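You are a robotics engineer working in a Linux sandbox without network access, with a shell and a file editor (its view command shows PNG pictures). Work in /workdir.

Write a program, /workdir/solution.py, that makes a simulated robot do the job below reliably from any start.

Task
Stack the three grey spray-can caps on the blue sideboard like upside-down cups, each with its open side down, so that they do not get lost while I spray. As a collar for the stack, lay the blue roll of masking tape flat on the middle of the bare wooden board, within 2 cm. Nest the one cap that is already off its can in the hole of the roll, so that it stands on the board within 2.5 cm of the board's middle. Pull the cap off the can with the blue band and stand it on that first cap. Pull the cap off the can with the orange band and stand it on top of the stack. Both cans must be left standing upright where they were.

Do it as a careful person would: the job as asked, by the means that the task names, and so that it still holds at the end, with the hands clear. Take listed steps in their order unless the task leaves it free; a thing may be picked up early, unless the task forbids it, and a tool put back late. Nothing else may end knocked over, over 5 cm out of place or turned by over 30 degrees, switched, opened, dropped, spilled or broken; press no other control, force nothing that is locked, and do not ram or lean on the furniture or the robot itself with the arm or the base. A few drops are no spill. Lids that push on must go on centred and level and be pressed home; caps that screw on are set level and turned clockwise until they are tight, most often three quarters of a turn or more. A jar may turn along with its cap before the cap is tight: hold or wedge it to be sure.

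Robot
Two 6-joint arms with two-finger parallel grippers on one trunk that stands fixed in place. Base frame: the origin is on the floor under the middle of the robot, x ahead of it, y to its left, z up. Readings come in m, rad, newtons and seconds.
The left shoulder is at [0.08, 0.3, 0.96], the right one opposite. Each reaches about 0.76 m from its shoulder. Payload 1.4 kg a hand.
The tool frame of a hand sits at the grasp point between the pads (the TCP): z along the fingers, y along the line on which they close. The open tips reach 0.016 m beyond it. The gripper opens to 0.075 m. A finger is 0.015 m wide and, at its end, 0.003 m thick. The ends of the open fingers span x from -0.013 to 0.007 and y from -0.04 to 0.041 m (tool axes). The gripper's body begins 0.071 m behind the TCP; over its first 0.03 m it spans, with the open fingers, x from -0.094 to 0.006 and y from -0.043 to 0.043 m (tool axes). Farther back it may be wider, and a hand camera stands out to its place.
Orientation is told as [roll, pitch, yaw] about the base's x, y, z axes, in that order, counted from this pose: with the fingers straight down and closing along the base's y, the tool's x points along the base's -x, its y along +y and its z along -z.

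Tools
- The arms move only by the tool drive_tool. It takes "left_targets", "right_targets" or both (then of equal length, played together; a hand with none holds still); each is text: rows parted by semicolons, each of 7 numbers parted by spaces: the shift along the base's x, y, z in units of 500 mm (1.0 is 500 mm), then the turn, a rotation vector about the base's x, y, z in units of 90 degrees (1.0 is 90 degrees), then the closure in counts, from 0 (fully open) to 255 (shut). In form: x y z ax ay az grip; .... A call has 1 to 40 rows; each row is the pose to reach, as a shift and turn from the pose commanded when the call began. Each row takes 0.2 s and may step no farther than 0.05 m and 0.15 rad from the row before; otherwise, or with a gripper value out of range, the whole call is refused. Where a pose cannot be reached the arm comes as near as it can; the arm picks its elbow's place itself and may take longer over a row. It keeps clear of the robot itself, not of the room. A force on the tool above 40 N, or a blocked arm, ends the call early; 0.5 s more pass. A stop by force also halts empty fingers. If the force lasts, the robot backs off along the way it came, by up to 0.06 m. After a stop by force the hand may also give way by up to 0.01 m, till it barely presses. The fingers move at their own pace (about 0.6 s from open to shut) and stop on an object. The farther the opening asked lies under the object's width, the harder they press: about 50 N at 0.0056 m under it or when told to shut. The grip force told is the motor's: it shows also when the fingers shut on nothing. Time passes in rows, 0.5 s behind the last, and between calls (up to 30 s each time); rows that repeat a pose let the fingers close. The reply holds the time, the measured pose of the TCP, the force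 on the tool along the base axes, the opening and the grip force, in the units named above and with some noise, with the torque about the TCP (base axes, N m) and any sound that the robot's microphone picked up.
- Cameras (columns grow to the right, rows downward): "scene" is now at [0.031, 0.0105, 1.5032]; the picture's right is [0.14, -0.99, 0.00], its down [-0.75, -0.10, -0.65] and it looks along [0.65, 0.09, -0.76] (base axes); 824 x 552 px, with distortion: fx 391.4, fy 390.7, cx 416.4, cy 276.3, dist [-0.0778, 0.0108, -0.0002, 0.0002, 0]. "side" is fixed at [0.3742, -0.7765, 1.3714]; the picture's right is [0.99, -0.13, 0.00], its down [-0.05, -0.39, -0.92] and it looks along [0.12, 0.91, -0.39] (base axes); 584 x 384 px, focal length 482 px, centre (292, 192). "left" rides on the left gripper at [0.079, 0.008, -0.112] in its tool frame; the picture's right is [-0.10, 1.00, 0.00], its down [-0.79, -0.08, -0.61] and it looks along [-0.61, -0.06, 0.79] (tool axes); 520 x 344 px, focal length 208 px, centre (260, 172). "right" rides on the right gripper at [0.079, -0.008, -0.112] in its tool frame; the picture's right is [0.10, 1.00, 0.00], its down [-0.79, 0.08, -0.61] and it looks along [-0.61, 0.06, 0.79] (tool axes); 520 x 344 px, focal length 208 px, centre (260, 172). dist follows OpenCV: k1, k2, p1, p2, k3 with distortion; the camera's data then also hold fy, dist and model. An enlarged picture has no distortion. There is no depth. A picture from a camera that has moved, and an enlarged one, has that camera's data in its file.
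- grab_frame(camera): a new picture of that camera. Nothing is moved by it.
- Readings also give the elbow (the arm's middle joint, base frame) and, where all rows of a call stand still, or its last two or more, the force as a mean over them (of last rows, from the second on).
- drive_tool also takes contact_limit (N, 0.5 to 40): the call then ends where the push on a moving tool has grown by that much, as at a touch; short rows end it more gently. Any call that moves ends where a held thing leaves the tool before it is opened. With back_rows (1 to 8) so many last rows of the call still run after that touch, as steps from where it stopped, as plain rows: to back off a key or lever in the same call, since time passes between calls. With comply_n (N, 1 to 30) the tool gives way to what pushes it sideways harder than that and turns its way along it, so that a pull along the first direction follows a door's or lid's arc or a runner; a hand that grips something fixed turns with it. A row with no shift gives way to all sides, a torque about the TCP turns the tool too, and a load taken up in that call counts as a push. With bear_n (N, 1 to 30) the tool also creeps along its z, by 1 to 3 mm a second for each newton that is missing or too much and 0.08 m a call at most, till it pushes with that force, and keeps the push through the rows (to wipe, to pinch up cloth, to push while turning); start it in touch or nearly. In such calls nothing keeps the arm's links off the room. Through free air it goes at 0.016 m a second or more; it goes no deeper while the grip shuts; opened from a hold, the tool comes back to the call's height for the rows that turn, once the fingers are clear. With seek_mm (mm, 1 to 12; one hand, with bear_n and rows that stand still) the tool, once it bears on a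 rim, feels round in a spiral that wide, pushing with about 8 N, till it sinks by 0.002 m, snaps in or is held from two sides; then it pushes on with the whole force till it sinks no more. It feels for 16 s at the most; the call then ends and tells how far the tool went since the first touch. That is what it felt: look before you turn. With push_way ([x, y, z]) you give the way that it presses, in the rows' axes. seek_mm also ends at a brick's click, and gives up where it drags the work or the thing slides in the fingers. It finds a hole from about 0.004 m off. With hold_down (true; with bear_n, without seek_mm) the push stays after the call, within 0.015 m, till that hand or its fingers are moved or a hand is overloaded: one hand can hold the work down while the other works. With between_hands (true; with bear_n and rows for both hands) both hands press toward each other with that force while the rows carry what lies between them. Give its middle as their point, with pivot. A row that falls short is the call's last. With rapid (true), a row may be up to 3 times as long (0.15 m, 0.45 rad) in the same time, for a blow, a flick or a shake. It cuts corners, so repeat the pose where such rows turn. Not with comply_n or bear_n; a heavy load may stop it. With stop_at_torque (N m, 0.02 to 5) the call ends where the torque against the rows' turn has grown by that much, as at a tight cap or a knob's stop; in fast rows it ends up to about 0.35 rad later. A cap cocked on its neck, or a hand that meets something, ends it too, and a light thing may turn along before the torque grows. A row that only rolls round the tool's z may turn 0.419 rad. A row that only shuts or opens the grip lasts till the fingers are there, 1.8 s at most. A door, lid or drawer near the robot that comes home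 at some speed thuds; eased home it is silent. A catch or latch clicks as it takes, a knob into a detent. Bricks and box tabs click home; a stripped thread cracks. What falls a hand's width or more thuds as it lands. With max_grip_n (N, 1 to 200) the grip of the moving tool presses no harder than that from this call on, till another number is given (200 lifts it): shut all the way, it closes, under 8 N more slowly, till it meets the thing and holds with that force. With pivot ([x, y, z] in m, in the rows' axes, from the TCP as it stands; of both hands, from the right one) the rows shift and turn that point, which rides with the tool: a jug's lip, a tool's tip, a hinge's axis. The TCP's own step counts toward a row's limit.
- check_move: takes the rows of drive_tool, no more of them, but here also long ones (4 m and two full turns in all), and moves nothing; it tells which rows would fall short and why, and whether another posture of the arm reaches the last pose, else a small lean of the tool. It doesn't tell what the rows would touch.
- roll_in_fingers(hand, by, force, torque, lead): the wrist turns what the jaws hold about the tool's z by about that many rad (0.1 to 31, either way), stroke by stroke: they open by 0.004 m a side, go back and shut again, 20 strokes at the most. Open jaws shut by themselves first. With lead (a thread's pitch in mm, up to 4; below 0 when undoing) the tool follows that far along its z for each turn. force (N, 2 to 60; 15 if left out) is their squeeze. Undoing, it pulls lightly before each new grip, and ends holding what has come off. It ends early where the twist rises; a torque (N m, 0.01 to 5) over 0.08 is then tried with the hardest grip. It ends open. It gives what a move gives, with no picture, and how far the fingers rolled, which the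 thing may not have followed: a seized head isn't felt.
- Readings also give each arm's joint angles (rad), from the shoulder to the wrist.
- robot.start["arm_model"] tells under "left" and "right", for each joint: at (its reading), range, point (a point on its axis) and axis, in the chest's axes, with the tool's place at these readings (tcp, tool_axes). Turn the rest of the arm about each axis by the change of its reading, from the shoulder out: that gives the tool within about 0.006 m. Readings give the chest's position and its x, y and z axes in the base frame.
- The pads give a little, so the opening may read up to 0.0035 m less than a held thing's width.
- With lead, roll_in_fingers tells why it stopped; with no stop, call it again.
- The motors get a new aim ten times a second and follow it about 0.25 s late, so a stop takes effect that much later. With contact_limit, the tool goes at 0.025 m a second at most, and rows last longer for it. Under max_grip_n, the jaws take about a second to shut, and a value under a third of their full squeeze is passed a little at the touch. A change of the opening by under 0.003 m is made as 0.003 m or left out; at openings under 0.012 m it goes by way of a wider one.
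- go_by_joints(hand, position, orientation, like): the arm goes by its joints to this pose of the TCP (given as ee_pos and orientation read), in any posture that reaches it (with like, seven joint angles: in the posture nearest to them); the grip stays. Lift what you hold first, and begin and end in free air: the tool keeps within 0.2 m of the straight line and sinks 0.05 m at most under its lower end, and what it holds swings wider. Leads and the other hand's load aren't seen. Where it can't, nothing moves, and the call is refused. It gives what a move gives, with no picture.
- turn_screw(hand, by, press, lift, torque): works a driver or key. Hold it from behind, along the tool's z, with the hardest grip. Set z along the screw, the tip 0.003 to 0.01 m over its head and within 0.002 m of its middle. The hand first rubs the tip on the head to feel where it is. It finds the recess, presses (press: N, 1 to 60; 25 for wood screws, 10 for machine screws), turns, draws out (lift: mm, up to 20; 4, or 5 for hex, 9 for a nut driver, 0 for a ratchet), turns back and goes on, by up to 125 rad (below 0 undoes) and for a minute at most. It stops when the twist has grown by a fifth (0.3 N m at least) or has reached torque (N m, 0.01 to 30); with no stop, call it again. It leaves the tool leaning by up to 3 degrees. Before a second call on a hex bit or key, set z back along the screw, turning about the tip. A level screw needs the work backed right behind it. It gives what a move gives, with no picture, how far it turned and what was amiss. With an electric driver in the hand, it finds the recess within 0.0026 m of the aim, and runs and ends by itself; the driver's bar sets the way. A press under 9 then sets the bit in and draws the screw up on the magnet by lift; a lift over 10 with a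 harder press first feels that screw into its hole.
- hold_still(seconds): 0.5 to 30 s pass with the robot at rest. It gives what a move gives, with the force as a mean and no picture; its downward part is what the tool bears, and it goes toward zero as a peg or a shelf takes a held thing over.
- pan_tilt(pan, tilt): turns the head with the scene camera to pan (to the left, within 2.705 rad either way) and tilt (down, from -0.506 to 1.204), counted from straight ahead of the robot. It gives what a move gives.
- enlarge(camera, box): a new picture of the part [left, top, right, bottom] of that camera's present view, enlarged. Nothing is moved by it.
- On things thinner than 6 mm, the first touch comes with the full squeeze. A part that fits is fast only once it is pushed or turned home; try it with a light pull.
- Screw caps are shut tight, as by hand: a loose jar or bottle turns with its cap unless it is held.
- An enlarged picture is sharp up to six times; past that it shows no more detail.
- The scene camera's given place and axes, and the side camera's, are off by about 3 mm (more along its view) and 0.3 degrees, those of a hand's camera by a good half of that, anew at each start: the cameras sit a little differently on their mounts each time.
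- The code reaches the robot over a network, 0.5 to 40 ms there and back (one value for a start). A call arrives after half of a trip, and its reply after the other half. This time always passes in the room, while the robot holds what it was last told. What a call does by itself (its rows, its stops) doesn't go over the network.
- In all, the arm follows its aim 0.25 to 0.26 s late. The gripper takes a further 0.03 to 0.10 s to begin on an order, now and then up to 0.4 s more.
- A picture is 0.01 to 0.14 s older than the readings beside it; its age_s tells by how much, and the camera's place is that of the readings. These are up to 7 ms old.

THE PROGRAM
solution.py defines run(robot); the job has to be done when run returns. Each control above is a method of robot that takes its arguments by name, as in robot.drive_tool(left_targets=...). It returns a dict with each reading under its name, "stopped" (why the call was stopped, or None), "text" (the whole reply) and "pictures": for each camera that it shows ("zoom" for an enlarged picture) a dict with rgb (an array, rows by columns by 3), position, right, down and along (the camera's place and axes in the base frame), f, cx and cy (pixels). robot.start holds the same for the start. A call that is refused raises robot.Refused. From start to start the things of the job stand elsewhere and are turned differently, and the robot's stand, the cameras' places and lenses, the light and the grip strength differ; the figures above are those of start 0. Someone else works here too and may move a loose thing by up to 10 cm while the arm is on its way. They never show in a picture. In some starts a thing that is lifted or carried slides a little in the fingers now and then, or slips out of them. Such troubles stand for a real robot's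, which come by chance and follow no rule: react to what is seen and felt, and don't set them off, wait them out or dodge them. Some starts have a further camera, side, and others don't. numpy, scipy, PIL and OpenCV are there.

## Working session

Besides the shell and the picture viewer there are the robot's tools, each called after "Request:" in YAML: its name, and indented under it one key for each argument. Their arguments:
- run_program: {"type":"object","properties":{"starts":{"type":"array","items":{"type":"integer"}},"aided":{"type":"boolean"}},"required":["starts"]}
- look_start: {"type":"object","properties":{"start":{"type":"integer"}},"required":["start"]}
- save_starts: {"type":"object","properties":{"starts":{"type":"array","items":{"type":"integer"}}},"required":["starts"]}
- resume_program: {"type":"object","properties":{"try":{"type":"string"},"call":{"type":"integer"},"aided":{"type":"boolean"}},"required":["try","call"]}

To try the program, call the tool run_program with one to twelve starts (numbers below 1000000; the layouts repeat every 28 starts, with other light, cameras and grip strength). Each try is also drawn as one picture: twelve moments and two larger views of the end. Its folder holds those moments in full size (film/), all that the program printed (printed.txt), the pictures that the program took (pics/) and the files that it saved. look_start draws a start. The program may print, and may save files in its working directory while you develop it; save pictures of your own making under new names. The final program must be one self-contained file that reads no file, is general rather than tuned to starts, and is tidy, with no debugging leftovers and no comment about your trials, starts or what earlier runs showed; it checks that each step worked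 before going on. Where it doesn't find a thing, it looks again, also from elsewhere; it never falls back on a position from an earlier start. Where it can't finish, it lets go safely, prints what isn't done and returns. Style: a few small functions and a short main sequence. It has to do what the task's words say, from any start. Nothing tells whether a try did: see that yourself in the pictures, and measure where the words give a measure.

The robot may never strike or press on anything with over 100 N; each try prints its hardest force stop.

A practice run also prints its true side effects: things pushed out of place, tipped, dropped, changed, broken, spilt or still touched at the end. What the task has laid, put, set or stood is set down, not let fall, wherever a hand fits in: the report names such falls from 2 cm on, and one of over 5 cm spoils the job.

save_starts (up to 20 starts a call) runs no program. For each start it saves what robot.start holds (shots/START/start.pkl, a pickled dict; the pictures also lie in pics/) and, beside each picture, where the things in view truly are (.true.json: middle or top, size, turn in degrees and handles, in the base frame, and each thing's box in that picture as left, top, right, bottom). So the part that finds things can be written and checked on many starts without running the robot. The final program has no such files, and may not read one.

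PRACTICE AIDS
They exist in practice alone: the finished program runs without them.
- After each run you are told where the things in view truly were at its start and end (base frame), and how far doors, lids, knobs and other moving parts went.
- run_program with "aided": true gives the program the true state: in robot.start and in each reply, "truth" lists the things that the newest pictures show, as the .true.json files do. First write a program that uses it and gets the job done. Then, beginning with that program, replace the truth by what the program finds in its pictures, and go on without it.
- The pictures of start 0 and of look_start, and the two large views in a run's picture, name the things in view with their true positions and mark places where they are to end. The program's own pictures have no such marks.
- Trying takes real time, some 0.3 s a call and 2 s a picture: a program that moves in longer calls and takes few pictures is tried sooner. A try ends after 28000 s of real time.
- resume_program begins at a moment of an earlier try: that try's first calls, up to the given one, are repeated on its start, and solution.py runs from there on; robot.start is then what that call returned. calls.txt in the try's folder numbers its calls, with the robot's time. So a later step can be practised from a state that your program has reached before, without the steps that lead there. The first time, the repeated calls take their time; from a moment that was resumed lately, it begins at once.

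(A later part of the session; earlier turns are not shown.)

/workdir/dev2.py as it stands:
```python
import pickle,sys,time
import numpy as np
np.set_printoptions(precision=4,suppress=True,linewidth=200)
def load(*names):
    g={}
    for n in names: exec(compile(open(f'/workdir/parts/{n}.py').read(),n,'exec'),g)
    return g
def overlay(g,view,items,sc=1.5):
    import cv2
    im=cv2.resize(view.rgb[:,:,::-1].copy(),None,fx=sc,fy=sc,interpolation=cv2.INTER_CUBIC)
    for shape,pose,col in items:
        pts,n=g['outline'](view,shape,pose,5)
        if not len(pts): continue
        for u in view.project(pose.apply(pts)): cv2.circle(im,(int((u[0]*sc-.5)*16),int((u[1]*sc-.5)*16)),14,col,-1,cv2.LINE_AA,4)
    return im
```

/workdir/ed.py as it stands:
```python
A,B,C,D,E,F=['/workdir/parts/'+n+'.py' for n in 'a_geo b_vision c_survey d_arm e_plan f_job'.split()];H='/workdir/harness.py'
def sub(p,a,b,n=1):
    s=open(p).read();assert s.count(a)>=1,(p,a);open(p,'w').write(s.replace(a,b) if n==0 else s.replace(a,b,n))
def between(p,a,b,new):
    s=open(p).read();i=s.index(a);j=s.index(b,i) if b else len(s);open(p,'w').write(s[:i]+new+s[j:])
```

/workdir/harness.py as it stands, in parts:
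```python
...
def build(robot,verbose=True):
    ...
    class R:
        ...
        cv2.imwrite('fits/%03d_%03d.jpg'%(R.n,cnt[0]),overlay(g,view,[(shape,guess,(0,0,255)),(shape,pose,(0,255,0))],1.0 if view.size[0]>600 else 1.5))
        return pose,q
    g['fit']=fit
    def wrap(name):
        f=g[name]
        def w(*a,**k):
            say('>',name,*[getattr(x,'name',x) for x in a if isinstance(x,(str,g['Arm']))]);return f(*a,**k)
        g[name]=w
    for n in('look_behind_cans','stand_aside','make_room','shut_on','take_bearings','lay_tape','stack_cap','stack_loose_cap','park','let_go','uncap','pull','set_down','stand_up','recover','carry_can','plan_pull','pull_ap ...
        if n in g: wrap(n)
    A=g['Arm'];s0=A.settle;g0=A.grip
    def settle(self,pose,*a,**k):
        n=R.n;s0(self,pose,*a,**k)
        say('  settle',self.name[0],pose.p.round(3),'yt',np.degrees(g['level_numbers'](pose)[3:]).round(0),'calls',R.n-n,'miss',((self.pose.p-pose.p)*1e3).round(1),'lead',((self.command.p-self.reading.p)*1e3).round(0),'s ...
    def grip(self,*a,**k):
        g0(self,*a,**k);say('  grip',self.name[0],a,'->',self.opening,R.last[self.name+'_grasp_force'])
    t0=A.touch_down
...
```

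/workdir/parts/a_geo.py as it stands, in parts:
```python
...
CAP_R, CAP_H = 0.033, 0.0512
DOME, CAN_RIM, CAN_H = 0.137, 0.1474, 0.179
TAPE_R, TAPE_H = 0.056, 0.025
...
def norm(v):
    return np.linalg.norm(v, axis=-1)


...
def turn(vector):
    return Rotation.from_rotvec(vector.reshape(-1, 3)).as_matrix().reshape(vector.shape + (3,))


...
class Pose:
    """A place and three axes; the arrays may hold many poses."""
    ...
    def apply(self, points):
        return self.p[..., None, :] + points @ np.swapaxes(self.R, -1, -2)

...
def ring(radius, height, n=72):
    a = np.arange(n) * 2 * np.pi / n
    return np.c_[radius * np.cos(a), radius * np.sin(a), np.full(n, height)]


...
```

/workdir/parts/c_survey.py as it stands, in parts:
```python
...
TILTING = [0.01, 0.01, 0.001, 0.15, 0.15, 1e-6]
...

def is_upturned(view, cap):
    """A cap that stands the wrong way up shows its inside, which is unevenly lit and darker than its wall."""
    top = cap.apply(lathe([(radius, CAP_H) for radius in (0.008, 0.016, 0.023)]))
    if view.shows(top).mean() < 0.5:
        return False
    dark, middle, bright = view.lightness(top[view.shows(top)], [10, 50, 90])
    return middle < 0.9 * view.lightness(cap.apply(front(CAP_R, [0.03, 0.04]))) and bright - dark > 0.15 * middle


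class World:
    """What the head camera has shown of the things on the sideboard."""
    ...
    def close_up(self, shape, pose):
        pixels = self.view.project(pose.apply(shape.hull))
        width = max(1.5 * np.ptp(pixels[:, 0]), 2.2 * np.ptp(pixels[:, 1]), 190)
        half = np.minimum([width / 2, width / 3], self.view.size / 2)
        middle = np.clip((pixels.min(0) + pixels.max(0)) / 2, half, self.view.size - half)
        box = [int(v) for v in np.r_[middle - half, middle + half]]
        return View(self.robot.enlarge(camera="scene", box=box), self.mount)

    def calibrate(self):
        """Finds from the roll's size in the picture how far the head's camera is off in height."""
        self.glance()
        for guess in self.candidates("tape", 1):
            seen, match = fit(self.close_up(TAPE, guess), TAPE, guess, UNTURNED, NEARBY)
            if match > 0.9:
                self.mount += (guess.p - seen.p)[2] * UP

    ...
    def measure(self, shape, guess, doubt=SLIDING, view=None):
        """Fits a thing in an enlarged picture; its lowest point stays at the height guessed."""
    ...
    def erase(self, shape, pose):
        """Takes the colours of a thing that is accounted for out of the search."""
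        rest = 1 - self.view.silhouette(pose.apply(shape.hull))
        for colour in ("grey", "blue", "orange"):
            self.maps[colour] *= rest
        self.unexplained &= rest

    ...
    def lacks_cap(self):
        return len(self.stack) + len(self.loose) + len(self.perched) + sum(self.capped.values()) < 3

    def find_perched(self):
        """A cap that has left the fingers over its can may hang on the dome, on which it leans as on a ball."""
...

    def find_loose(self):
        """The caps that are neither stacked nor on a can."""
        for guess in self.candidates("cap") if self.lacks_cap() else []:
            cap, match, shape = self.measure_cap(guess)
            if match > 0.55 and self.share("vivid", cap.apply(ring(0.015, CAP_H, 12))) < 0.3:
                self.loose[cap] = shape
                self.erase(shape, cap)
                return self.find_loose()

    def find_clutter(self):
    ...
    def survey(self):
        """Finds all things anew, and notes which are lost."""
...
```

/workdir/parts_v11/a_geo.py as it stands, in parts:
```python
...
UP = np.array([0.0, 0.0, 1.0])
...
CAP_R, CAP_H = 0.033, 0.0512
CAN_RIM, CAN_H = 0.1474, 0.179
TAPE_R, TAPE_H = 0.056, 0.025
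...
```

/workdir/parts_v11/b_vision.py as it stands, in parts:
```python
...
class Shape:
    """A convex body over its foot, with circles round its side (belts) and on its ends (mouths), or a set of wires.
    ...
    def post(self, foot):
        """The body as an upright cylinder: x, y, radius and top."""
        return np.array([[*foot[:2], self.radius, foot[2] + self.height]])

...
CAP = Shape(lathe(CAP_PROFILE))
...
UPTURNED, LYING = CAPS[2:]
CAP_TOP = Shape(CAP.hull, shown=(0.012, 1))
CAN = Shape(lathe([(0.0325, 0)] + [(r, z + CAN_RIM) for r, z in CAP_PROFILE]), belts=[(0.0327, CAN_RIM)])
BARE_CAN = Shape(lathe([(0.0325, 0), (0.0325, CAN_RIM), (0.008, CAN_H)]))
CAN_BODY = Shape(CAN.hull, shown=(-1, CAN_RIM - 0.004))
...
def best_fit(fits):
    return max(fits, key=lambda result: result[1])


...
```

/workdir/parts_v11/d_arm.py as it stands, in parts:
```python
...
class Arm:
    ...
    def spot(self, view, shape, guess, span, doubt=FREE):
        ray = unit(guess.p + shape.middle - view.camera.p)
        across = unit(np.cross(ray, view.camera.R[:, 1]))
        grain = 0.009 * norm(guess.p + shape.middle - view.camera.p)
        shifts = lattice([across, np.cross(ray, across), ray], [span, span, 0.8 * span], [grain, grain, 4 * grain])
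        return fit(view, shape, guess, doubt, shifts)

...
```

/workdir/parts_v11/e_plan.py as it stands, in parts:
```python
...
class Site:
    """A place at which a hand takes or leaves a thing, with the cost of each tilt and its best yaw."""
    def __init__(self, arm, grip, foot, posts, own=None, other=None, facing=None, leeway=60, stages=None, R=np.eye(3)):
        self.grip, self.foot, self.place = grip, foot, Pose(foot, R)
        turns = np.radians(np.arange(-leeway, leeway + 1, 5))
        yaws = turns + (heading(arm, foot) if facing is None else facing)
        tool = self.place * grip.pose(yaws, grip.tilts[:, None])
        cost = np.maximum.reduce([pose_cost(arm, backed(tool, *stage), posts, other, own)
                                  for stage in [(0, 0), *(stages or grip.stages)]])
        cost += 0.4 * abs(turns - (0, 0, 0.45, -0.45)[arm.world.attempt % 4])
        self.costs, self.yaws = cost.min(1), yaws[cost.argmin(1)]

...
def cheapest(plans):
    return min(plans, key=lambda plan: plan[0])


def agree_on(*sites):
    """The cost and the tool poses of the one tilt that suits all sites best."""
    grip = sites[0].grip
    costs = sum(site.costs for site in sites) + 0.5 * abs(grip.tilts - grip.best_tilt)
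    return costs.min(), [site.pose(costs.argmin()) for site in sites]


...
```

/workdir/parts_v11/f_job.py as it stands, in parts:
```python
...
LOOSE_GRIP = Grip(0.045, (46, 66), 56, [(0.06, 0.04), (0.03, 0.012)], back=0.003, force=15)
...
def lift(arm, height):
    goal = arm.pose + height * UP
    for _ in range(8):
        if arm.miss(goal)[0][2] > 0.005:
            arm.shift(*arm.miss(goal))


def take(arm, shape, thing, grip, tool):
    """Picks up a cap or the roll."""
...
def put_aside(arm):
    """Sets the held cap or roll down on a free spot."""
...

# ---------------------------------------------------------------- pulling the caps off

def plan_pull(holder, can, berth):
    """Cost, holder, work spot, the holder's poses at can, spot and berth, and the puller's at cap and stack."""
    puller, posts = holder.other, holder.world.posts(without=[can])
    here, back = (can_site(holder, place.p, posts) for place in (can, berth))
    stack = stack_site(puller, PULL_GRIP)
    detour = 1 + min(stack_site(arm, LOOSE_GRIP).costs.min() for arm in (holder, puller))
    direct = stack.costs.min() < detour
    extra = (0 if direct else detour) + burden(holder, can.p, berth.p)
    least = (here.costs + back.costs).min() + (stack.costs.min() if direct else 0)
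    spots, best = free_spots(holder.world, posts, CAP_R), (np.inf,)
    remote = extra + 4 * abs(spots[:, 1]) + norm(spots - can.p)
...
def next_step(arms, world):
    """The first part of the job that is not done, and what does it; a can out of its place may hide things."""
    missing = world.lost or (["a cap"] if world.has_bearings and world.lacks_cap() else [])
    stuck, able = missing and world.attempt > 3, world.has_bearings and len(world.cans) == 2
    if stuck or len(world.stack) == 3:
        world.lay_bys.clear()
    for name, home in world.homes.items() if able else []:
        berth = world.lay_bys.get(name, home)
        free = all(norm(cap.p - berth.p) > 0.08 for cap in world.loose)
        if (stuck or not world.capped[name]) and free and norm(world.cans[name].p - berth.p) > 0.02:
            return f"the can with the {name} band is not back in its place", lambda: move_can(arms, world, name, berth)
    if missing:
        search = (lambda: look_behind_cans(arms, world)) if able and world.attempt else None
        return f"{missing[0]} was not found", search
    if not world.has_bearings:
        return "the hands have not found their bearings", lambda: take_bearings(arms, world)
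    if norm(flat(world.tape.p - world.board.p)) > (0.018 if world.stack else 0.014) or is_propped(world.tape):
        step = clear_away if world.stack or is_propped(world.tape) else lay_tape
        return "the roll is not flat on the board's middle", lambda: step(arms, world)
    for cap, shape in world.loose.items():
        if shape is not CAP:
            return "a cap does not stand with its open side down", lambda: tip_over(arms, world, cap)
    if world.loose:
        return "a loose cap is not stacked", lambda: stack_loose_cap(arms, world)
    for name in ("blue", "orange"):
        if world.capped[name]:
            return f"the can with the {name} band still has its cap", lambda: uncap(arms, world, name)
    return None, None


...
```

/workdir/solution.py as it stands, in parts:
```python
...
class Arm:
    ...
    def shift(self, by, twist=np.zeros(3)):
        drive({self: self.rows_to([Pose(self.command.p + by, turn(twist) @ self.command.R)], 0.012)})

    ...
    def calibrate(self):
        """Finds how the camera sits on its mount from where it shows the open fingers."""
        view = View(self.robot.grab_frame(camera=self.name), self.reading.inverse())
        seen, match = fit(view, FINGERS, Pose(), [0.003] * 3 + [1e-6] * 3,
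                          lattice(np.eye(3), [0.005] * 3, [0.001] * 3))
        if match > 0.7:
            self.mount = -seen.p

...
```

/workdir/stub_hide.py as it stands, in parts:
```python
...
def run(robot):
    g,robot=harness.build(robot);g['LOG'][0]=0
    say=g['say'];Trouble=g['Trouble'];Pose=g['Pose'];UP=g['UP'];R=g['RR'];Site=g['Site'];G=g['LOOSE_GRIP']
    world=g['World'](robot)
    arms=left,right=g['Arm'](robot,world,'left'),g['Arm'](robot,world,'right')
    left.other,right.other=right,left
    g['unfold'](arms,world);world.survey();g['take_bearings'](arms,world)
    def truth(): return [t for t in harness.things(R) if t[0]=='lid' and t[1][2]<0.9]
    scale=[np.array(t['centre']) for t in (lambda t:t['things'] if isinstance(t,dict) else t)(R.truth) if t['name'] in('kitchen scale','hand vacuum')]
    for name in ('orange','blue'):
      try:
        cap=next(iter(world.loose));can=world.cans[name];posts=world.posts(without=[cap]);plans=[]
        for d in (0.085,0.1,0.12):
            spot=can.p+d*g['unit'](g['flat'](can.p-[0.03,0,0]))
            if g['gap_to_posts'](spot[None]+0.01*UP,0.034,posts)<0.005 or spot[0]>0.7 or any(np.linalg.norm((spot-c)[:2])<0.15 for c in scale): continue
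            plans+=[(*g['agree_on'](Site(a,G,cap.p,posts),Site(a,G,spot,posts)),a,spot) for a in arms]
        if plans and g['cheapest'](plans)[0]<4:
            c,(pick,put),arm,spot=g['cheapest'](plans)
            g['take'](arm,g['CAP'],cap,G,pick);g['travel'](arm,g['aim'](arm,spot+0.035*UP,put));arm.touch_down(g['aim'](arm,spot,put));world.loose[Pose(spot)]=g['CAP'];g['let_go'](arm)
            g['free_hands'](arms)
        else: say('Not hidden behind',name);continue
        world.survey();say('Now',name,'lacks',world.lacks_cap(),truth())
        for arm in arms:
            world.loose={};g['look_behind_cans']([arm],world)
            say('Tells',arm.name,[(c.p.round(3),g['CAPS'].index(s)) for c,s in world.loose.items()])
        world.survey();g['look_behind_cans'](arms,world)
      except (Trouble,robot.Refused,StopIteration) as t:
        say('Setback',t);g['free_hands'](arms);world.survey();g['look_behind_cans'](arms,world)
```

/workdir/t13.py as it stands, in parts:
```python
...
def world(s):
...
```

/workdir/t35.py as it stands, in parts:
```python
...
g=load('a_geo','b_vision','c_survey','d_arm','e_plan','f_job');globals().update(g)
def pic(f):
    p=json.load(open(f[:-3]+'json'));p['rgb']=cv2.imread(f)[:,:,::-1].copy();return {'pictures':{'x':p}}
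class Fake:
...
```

View /tmp/m.png

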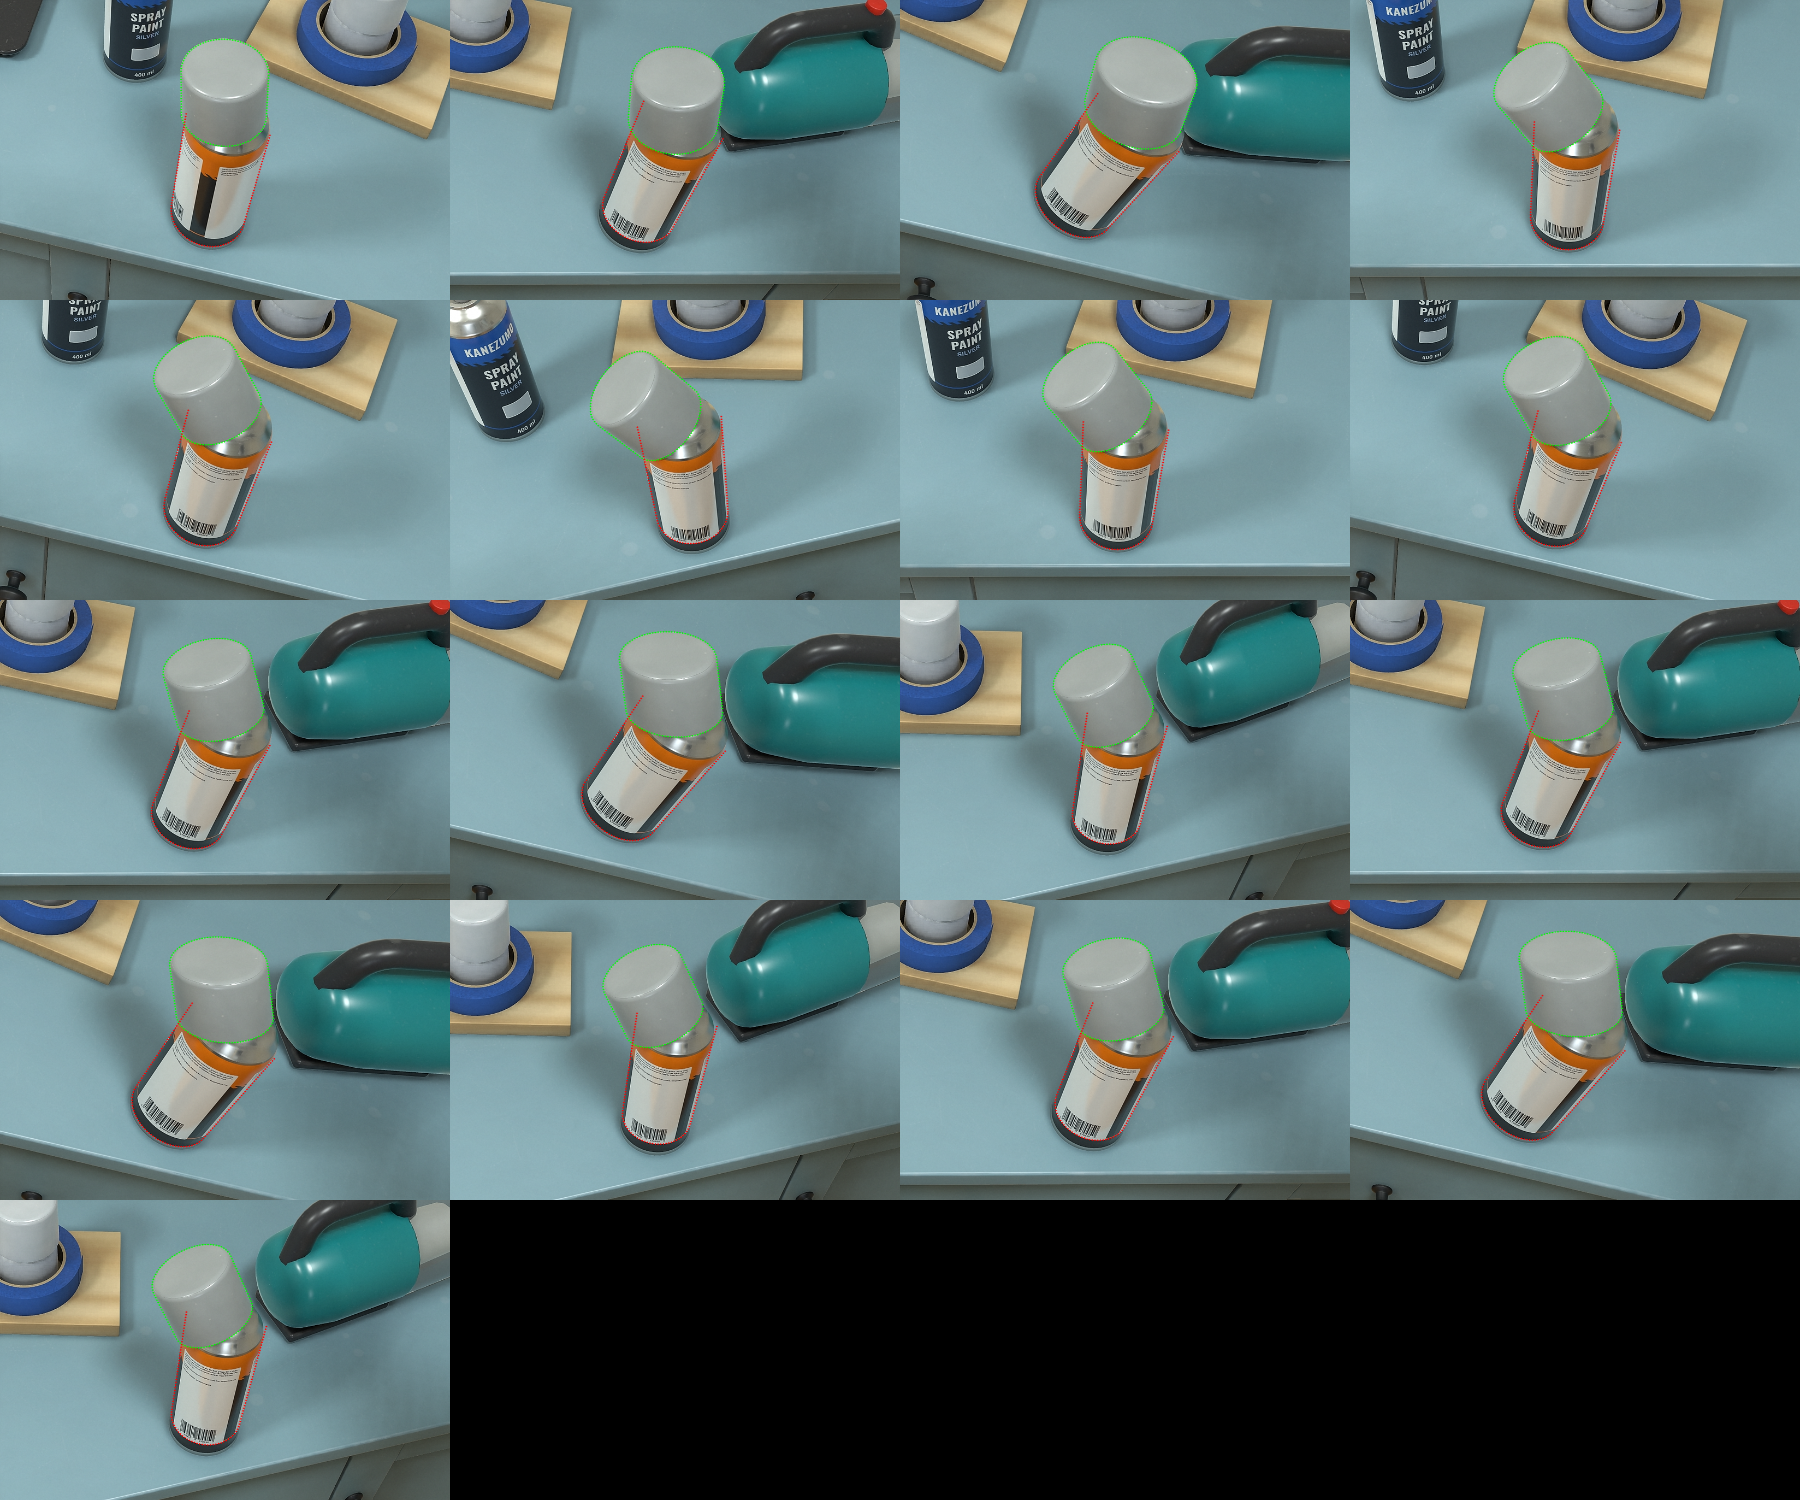

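```bash
cd /workdir && cp parts_v11/*.py parts/ && python3 - <<'EOF'
from ed import *
sub(A,'CAN_RIM, CAN_H = 0.1474, 0.179','DOME, CAN_RIM, CAN_H = 0.137, 0.1474, 0.179')
sub(B,'''CAP_TOP = Shape(CAP.hull, shown=(0.012, 1))
''','''CAP_TOP = Shape(CAP.hull, shown=(0.012, 1))
PERCHED = Shape(CAP.hull)
''')
sub(C,'''def is_upturned(view, cap):''','''def perch(can, R):
    """A loose cap on a can, which leans on the dome as on a ball."""
    return Pose(can.p + DOME * UP, R) * Pose(0.0165 * UP)


def is_upturned(view, cap):''')
sub(C,'''    def find_loose(self):
        """The caps that are neither stacked nor on a can."""
''','''    def find_perched(self, can):
        """A cap that has left the fingers over its can may hang on the dome."""
        view, leans = self.close_up(CAN, can), np.vstack([ring(0.2, 0, 5), ring(0.5, 0, 10)])
        cap, _ = best_fit(self.measure(CAP, perch(can, R), TILTING, view) for R in turn(leans))
        cap, match = self.measure(CAP, perch(can, cap.R), TILTING, view)
        if match > 0.65:
            self.loose[cap] = PERCHED
            self.erase(CAP, cap)

    def find_loose(self):
        """The caps that are neither stacked nor on a can."""
''')
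sub(C,'''        self.find_loose()
        if not self.lost and''','''        for name in self.homes:
            if name in self.cans and not self.capped[name] and self.lacks_cap():
                self.find_perched(self.cans[name])
        self.find_loose()
        if not self.lost and''')
sub(E,'''[arm.world.attempt % 4])
''','''[arm.world.attempt % 4]) + 3 * abs(tool.R[..., 2, 1])
''')
sub(F,'''# ---------------------------------------------------------------- pulling the caps off
''','''# ---------------------------------------------------------------- pulling the caps off

def lift_off(arms, world, cap):
    """Takes a cap that hangs loose on a can to a free spot."""
    can = min(world.cans.values(), key=lambda can: norm(can.p - cap.p))
    posts, own = world.posts(without=[cap, can]), BARE_CAN.post(can.p)
    _, (pick,), arm = cheapest((*agree_on(Site(arm, LOOSE_GRIP, cap.p, posts, own, R=cap.R)), arm) for arm in arms)
    take(arm, CAP, cap, LOOSE_GRIP, pick)
    lift(arm, 0.03)
    put_aside(arm)

''')
sub(F,'''    for name, home in world.homes.items() if able else []:
''','''    for cap, shape in world.loose.items() if able else []:
        if shape is PERCHED:
            return "a cap hangs loose on a can", lambda: lift_off(arms, world, cap)
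    for name, home in world.homes.items() if able else []:
''')
sub(H,"'tip_over'):","'tip_over','lift_off'):")
sub(H,"g['CAPS'].index(s)","(g['CAPS']+[g.get('PERCHED')]).index(s)")
EOF
cat > t55.py <<'EOF'
"""offline: perched-cap detection on saved surveys; also the best match on truly bare cans"""
from t35 import *
import os,time
def job(d):
    z=sorted(glob.glob(d+'/pics/*.png'),key=lambda f:int(f.split('/')[-1].split('_')[0]));r=Fake();w=World(r)
    first=True;out=[]
    for i,f in enumerate(z):
        if 'scene' not in f or '/000_' in f: continue
        n=int(f.split('/')[-1].split('_')[0])
        r.scene=pic(f);r.zooms=[]
        for h in z[i+1:]:
            if 'zoom' not in h:break
            r.zooms.append(pic(h))
        if first: w.calibrate();first=False;continue
        if w.board and n<200 or n>800: continue
        w.survey()
        for k,can in w.cans.items():
            if w.capped[k]: continue
            view,leans=w.close_up(CAN,can),np.vstack([ring(0.2,0,5),ring(0.5,0,10)])
            cap,m0=best_fit(w.measure(CAP,perch(can,R),TILTING,view) for R in turn(leans))
            c,m=w.measure(CAP,perch(can,cap.R),TILTING,view)
            out.append('%s %d %s mid %s tilt %.0f dir %.0f q %.2f %.2f'%(d[5:],n,k,c.apply(CAP.middle[None])[0].round(3),np.degrees(np.arccos(c.R[2,2])),np.degrees(np.arctan2(c.R[1,2],c.R[0,2])),m0,m))
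    return out
if __name__=='__main__':
    with Pool(2,maxtasksperchild=1) as p:
        for o in p.imap(job,sorted(sum([glob.glob('runs/%s*'%r) for r in sys.argv[1:]],[]))): print('\n'.join(o),flush=True)
EOF
time python3 t55.py 072 069 > /tmp/t55.txt; grep 813 /tmp/t55.txt; echo; grep -v start813 /tmp/t55.txt | wc -l;  grep -v start813 /tmp/t55.txt | awk '{print $NF, $0}' | sort -n | tail -8
```

```text
072_start813 433 blue mid [0.581 0.095 0.979] tilt 7 dir -154 q 0.31 0.30
072_start813 526 orange mid [0.433 0.005 0.978] tilt 8 dir 60 q 0.92 0.92
072_start813 526 blue mid [0.547 0.087 0.974] tilt 37 dir -170 q 0.35 0.40
072_start813 602 orange mid [ 0.434 -0.237  0.978] tilt 11 dir 76 q 0.97 0.97
072_start813 602 blue mid [0.557 0.088 0.973] tilt 37 dir -163 q 0.36 0.37
072_start813 613 orange mid [ 0.435 -0.238  0.978] tilt 11 dir 75 q 0.97 0.96
072_start813 613 blue mid [0.559 0.087 0.974] tilt 34 dir -161 q 0.35 0.37
072_start813 674 orange mid [ 0.432 -0.029  0.972] tilt 34 dir 74 q 0.90 0.91
072_start813 674 blue mid [0.558 0.087 0.973] tilt 38 dir -159 q 0.34 0.38
072_start813 685 orange mid [ 0.433 -0.03   0.972] tilt 34 dir 74 q 0.91 0.93
072_start813 685 blue mid [0.547 0.087 0.974] tilt 37 dir -170 q 0.38 0.42
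072_start813 699 orange mid [ 0.431 -0.028  0.972] tilt 34 dir 74 q 0.88 0.88
072_start813 699 blue mid [0.58  0.095 0.979] tilt 7 dir -179 q 0.31 0.30
072_start813 713 orange mid [ 0.432 -0.029  0.972] tilt 34 dir 74 q 0.90 0.90
072_start813 713 blue mid [0.557 0.087 0.973] tilt 37 dir -162 q 0.36 0.39
072_start813 727 orange mid [ 0.432 -0.03   0.972] tilt 34 dir 74 q 0.91 0.91
072_start813 727 blue mid [0.557 0.087 0.974] tilt 38 dir -165 q 0.36 0.38
072_start813 782 orange mid [ 0.448 -0.222  0.974] tilt 30 dir 49 q 0.95 0.95
072_start813 782 blue mid [0.546 0.086 0.973] tilt 37 dir -168 q 0.33 0.39
072_start813 793 orange mid [ 0.449 -0.223  0.974] tilt 29 dir 50 q 0.96 0.96
072_start813 793 blue mid [0.548 0.087 0.974] tilt 37 dir -170 q 0.37 0.42

82
0.45 069_start702 500 orange mid [ 0.373 -0.16   0.974] tilt 29 dir 159 q 0.46 0.45
0.45 072_start821 470 blue mid [0.488 0.187 0.973] tilt 33 dir -156 q 0.47 0.45
0.46 069_start719 434 orange mid [ 0.383 -0.163  0.974] tilt 28 dir 158 q 0.45 0.46
0.48 069_start710 347 blue mid [0.385 0.172 0.974] tilt 33 dir -158 q 0.44 0.48
0.48 069_start710 489 blue mid [0.385 0.172 0.974] tilt 33 dir -158 q 0.41 0.48
0.48 069_start710 541 blue mid [0.385 0.172 0.974] tilt 33 dir -157 q 0.44 0.48
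0.49 069_start702 500 blue mid [0.501 0.205 0.972] tilt 33 dir -158 q 0.50 0.49
0.56 069_start702 334 blue mid [0.502 0.206 0.972] tilt 32 dir -161 q 0.54 0.56
real	9m18.623s
user	16m45.088s
sys	0m31.817s
```

```bash
cd /workdir && python3 - <<'EOF'
from ed import *
sub(C,'''        if match > 0.65:
            self.loose[cap] = PERCHED''','''        if match > 0.7:
            self.loose[cap] = PERCHED''')
EOF
cat > stub_res813.py <<'EOF'
"""dev only: go on from a resumed moment; the cans' homes are told"""
import sys; sys.path.insert(0,'/workdir')
import harness
def run(robot):
    g,robot=harness.build(robot);g['LOG'][0]=0
    i0=g['World'].__init__
    def init(self,robot):
        i0(self,robot);self.homes={'blue':g['Pose']([0.595,0.091,0.8]),'orange':g['Pose']([0.432,-0.238,0.8])}
    g['World'].__init__=init
    g['run'](robot)
EOF
cat > stub_perch.py <<'EOF'
"""dev only: the whole job, with pulled caps set back loose on their domes on purpose"""
import sys; sys.path.insert(0,'/workdir')
import harness, numpy as np, time, os
def run(robot):
    g,robot=harness.build(robot);g['LOG'][0]=0
    say=g['say'];rng=np.random.default_rng(int(time.time()*1000)%2**31+os.getpid());UP=g['UP'];left=[3]
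    pull0=g['pull_apart']
    def pull_apart(holder,puller):
        start=puller.pose
        pull0(holder,puller)
        if left[0]>0 and puller.opening>0.05:
            left[0]-=1
            a=rng.uniform(0,2*np.pi);d=np.array([np.cos(a),np.sin(a),0]);k=rng.uniform(0.3,1)
            R=g['turn'](0.3*k*np.cross(UP,d))
            goal=g['Pose'](start.p+0.02*k*d+0.016*UP,R@start.R)
            try: puller.settle(goal,0.003)
            except g['Trouble']: pass
            say('Thrown on the dome',np.degrees(a).round(),round(k,2))
            puller.grip(0.075);robot.hold_still(seconds=0.5);puller.shift(0.06*UP);puller.grip(0.0)
    g['pull_apart']=pull_apart
    g['run'](robot)
EOF
cp stub_res813.py solution.py
```

```text
(no output)
```

Request:
resume_program:
  try: "072_start813"
  call: 630
  aided: true

```text
start 813: the program ran to its end; ended at 1056 s after 211 calls; force stops 0; side effects: none; picture: runs/073_start813/film.png
truly, at the start (base frame, m): masking tape middle [0.478, 0.012, 0.812], turned 6.0 degrees; bare sample board middle [0.647, -0.116, 0.809], turned 74.0 degrees; lid middle [0.46, -0.139, 0.826], turned 90.0 degrees; spray can middle [0.595, 0.091, 0.889], turned -15.0 degrees; lid middle [0.595, 0.091, 0.973], turned -15.0 degrees; spray can middle [0.432, -0.238, 0.889], turned 40.0 degrees; lid middle [0.432, -0.238, 0.973], turned 40.0 degrees; dial middle [0.47, 0.341, 0.848], turned to 0.0 degrees (shut 0.0, open 355.0); kitchen timer middle [0.47, 0.341, 0.817], turned 90.0 degrees; kitchen scale middle [0.66, 0.291, 0.809], turned 90.0 degrees; hand vacuum power button middle [0.556, -0.442, 0.952], slid to -0.0 (shut 0.0, open 0.002); top sideboard drawer middle [0.524, -0.15, 0.63], slid to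 0.0 (shut 0.0, open 0.308); hand vacuum middle [0.57, -0.521, 0.876], turned 100.0 degrees; kitchen scale tare button middle [0.746, 0.346, 0.819], slid to -0.0 (shut 0.0, open 0.002)
truly, at the end (base frame, m): masking tape middle [0.648, -0.115, 0.83], turned -13.0 degrees; bare sample board middle [0.647, -0.116, 0.809], turned 74.0 degrees; lid middle [0.648, -0.115, 0.844], turned 127.0 degrees; spray can middle [0.589, 0.098, 0.889], turned -62.0 degrees; lid middle [0.647, -0.117, 0.895], turned 152.0 degrees; spray can middle [0.431, -0.234, 0.889], turned 113.0 degrees; lid middle [0.647, -0.115, 0.947], turned 59.0 degrees; hand vacuum power button middle [0.556, -0.442, 0.952], slid to -0.0 (shut 0.0, open 0.002); dial middle [0.47, 0.341, 0.848], turned to 0.0 degrees (shut 0.0, open 355.0); kitchen timer middle [0.47, 0.341, 0.817], turned 90.0 degrees; hand vacuum middle [0.57, -0.521, 0.876], turned 100.0 degrees
truly, parts that move: dial turns from 0 (shut) to 355 (open) degrees: 0 at the start, 0 to 0 on the way, 0 at the end; hand vacuum power button slides from 0 (shut) to 2 (open) mm: -0 at the start, -0 to -0 on the way, -0 at the end; top sideboard drawer slides from 0 (shut) to 308 (open) mm: 0 at the start, 0 to 0 on the way, 0 at the end; kitchen scale tare button slides from 0 (shut) to 2 (open) mm: -0 at the start, -0 to -0 on the way, -0 at the end; left sideboard door turns from 0 (shut) to 108 (open) degrees: 0 at the start, 0 to 0 on the way, 0 at the end
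#211 The caps are stacked in the roll and both cans are in their places.
```

```bash
cd /workdir && cp good_069.py solution.py; R=$(ls runs | tail -1); echo $R; n=$(grep -n lift_off runs/$R/log.txt | head -1 | cut -d: -f1); sed -n "$((n-3)),$((n+60))p" runs/$R/log.txt | cut -c1-220
```

```text
073_start813
#47 843s   fit CAP scene [ 0.4269 -0.0429  0.9483] d [-8.   1.8 -2.3] tilt 0.5 q 0.89
#47 843s SURVEY board [ 0.6421 -0.1178] tape [ 0.643  -0.1164  0.818 ] stack [array([ 0.6419, -0.118 ,  0.818 ]), array([ 0.6419, -0.118 ,  0.8692])] loose [(array([ 0.4253, -0.0428,  0.9504]), 4, -6)] {'orange': (array(
#47 843s TRUTH [('maskin', [0.648, -0.115, 0.83], 0), ('bare s', [0.647, -0.116, 0.809], 0), ('lid', [0.648, -0.115, 0.844], 0), ('spray ', [0.589, 0.098, 0.889], 0), ('lid', [0.647, -0.117, 0.895], 0), ('spray ', [0.426
#47 843s > lift_off
#47 843s > shut_on right
#47 843s   route r [ 0.409 -0.076  1.029] [68. 32.] n 25 cost 0.0 0.5 0.5 cpu 1.1
#49 860s   fit CAP hand [ 0.4247 -0.0436  0.9514] d [-0.6 -0.9  1.1] tilt 0.1 q 0.76
#49 860s   corr r [-0. -0.  1.] [ 0.   0.  -0.1]
#52 862s   settle r [ 0.42  -0.048  1.001] yt [68. 32.] calls 3 miss [ 1.1  0.4 -0.6] lead [-0.  1. -6.] slack 60
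#53 862s   fit CAP hand [ 0.4253 -0.0435  0.9511] d [-0.  -0.7  0.8] tilt 1.1 q 0.77
#55 864s   settle r [ 0.432 -0.021  0.989] yt [68. 32.] calls 2 miss [-0.3  0.2 -0.5] lead [ 2.  2. -2.] slack 59
#56 864s   fit CAP hand [ 0.4259 -0.0421  0.9515] d [0.5 0.7 1.2] tilt 0.8 q 0.86
#57 866s     T ('lid', [0.432, -0.027, 0.972], 34, 123.0)
#57 866s   grip r (0.0, 15) -> 0.065 11.0
#58 866s   fit held hand [ 0.4244 -0.0437  0.9508] d [-1.  -1.   0.4] tilt 0.9 q 0.87
#59 868s     T ('lid', [0.432, -0.026, 1.007], 34, 123.0)
#60 868s   fit held hand [ 0.4253 -0.0442  0.9855] d [0.1 0.4 0.4] tilt 0.1 q 0.89
#61 869s     T ('lid', [0.433, -0.026, 1.038], 34, 122.0)
#61 869s > put_aside right
#61 869s   route r [0.424 0.119 0.878] [44. 65.] n 17 cost 2.6 2.6 0.0 cpu 2.1
#62 881s     T ('lid', [0.424, 0.118, 0.856], 1)
#63 881s     T ('lid', [0.425, 0.118, 0.856], 1)
#63 881s   fit held hand [0.4233 0.1169 0.8374] d [0.5 0.6 0.2] tilt 1.1 q 0.87
#64 882s     T ('lid', [0.426, 0.12, 0.851], 1)
#65 883s     T ('lid', [0.426, 0.122, 0.849], 1)
#66 884s     T ('lid', [0.428, 0.124, 0.848], 1)
#67 884s     T ('lid', [0.429, 0.125, 0.849], 1)
#68 885s     T ('lid', [0.426, 0.121, 0.844], 1)
#69 886s     T ('lid', [0.426, 0.121, 0.843], 1)
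#70 886s     T ('lid', [0.425, 0.12, 0.835], 1)
#71 887s     T ('lid', [0.427, 0.122, 0.833], 1)
#72 888s     T ('lid', [0.428, 0.124, 0.835], 1)
#73 889s     T ('lid', [0.427, 0.122, 0.832], 1)
#74 889s     T ('lid', [0.426, 0.123, 0.83], 1)
#75 890s     T ('lid', [0.425, 0.121, 0.827], 1)
#76 891s     T ('lid', [0.427, 0.122, 0.826], 1)
#77 892s     T ('lid', [0.428, 0.123, 0.826], 1)
#81 895s   down r calls 18 miss [2.5 0.8 7.6] lead [-0. -2. -8.] F [-1.7, -0.6, 0.4]
#81 895s > let_go right
#82 896s     T ('lid', [0.428, 0.123, 0.826], 0)
#82 896s   grip r (0.075,) -> 0.0751 0.0
#83 899s > park left
#83 899s > park right
#83 899s   route r [ 0.3  -0.42  1.08] [-27.  60.] n 30 cost 0.0 0.0 0.0 cpu 2.2
#87 908s   fit BOARD scene [ 0.643 -0.118  0.799] d [ 0.9 -0.2 -1. ] tilt 0.0 q 0.99
#88 908s   fit TAPE scene [ 0.6453 -0.1168  0.8156] d [ 5.3 -1.8 -2.4] tilt 0.0 q 0.96
#89 908s   fit CAP_TOP scene [ 0.6398 -0.1161  0.8176] d [-3.2  0.2 -0.4] tilt 0.0 q 0.39
#89 908s   fit CAP_TOP scene [ 0.6429 -0.1182  0.8682] d [-0.2 -1.9 -1. ] tilt 0.0 q 1.00
#89 908s   fit CAP_TOP scene [ 0.645  -0.1148  0.9204] d [1.9 1.6 0. ] tilt 0.0 q 0.00
#90 908s   fit CAN_BODY scene [ 0.4317 -0.0536  0.8007] d [ 6.7 -3.6  0.7] tilt 0.0 q 0.82
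#90 908s   fit CAP scene [ 0.4226 -0.0518  0.9472] d [-9.6  1.9 -0.2] tilt 0.0 q 0.31
#91 908s   fit CAN_BODY scene [0.5976 0.0976 0.8017] d [12.6  2.6  1.7] tilt 0.0 q 0.89
#91 908s   fit CAP scene [0.5836 0.0954 0.9472] d [-15.5  -2.5  -0.2] tilt 0.0 q 0.26
#92 908s   fit CAP scene [0.5808 0.0964 0.9526] d [-18.4   1.8  -0.5] tilt 7.0 q 0.31
#92 908s   fit CAP scene [0.5759 0.0967 0.9528] d [-26.3  -0.2  -0.4] tilt 3.0 q 0.23
#92 908s   fit CAP scene [0.5807 0.0928 0.9525] d [-20.4  -7.7  -0.6] tilt 12.0 q 0.30
#92 908s   fit CAP scene [0.5815 0.0933 0.9527] d [-15.7  -7.2  -0.5] tilt 5.2 q 0.31
#92 908s   fit CAP scene [0.582  0.0952 0.9528] d [-14.   -1.7  -0.4] tilt 3.5 q 0.31
#92 908s   fit CAP scene [0.5897 0.096  0.9504] d [-9.4  6.  -1. ] tilt 18.4 q 0.19
#92 908s   fit CAP scene [0.6041 0.0939 0.9513] d [ 0.3  2.4 -0.1] tilt 1.4 q 0.07
#92 908s   fit CAP scene [0.5964 0.0982 0.9515] d [-10.3   2.8   0.1] tilt 2.1 q 0.11
#92 908s   fit CAP scene [0.5974 0.0802 0.9511] d [ -9.3 -20.2  -0.4] tilt 2.4 q 0.14
#92 908s   fit CAP scene [0.61   0.0851 0.9516] d [  6.2 -19.2   0.1] tilt 4.3 q 0.13
#92 908s   fit CAP scene [0.5984 0.1043 0.9516] d [-0.7 -1.5  0.2] tilt 0.6 q 0.11
```

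```bash
cd /workdir && cp stub_perch.py solution.py
```

```text
(no output)
```

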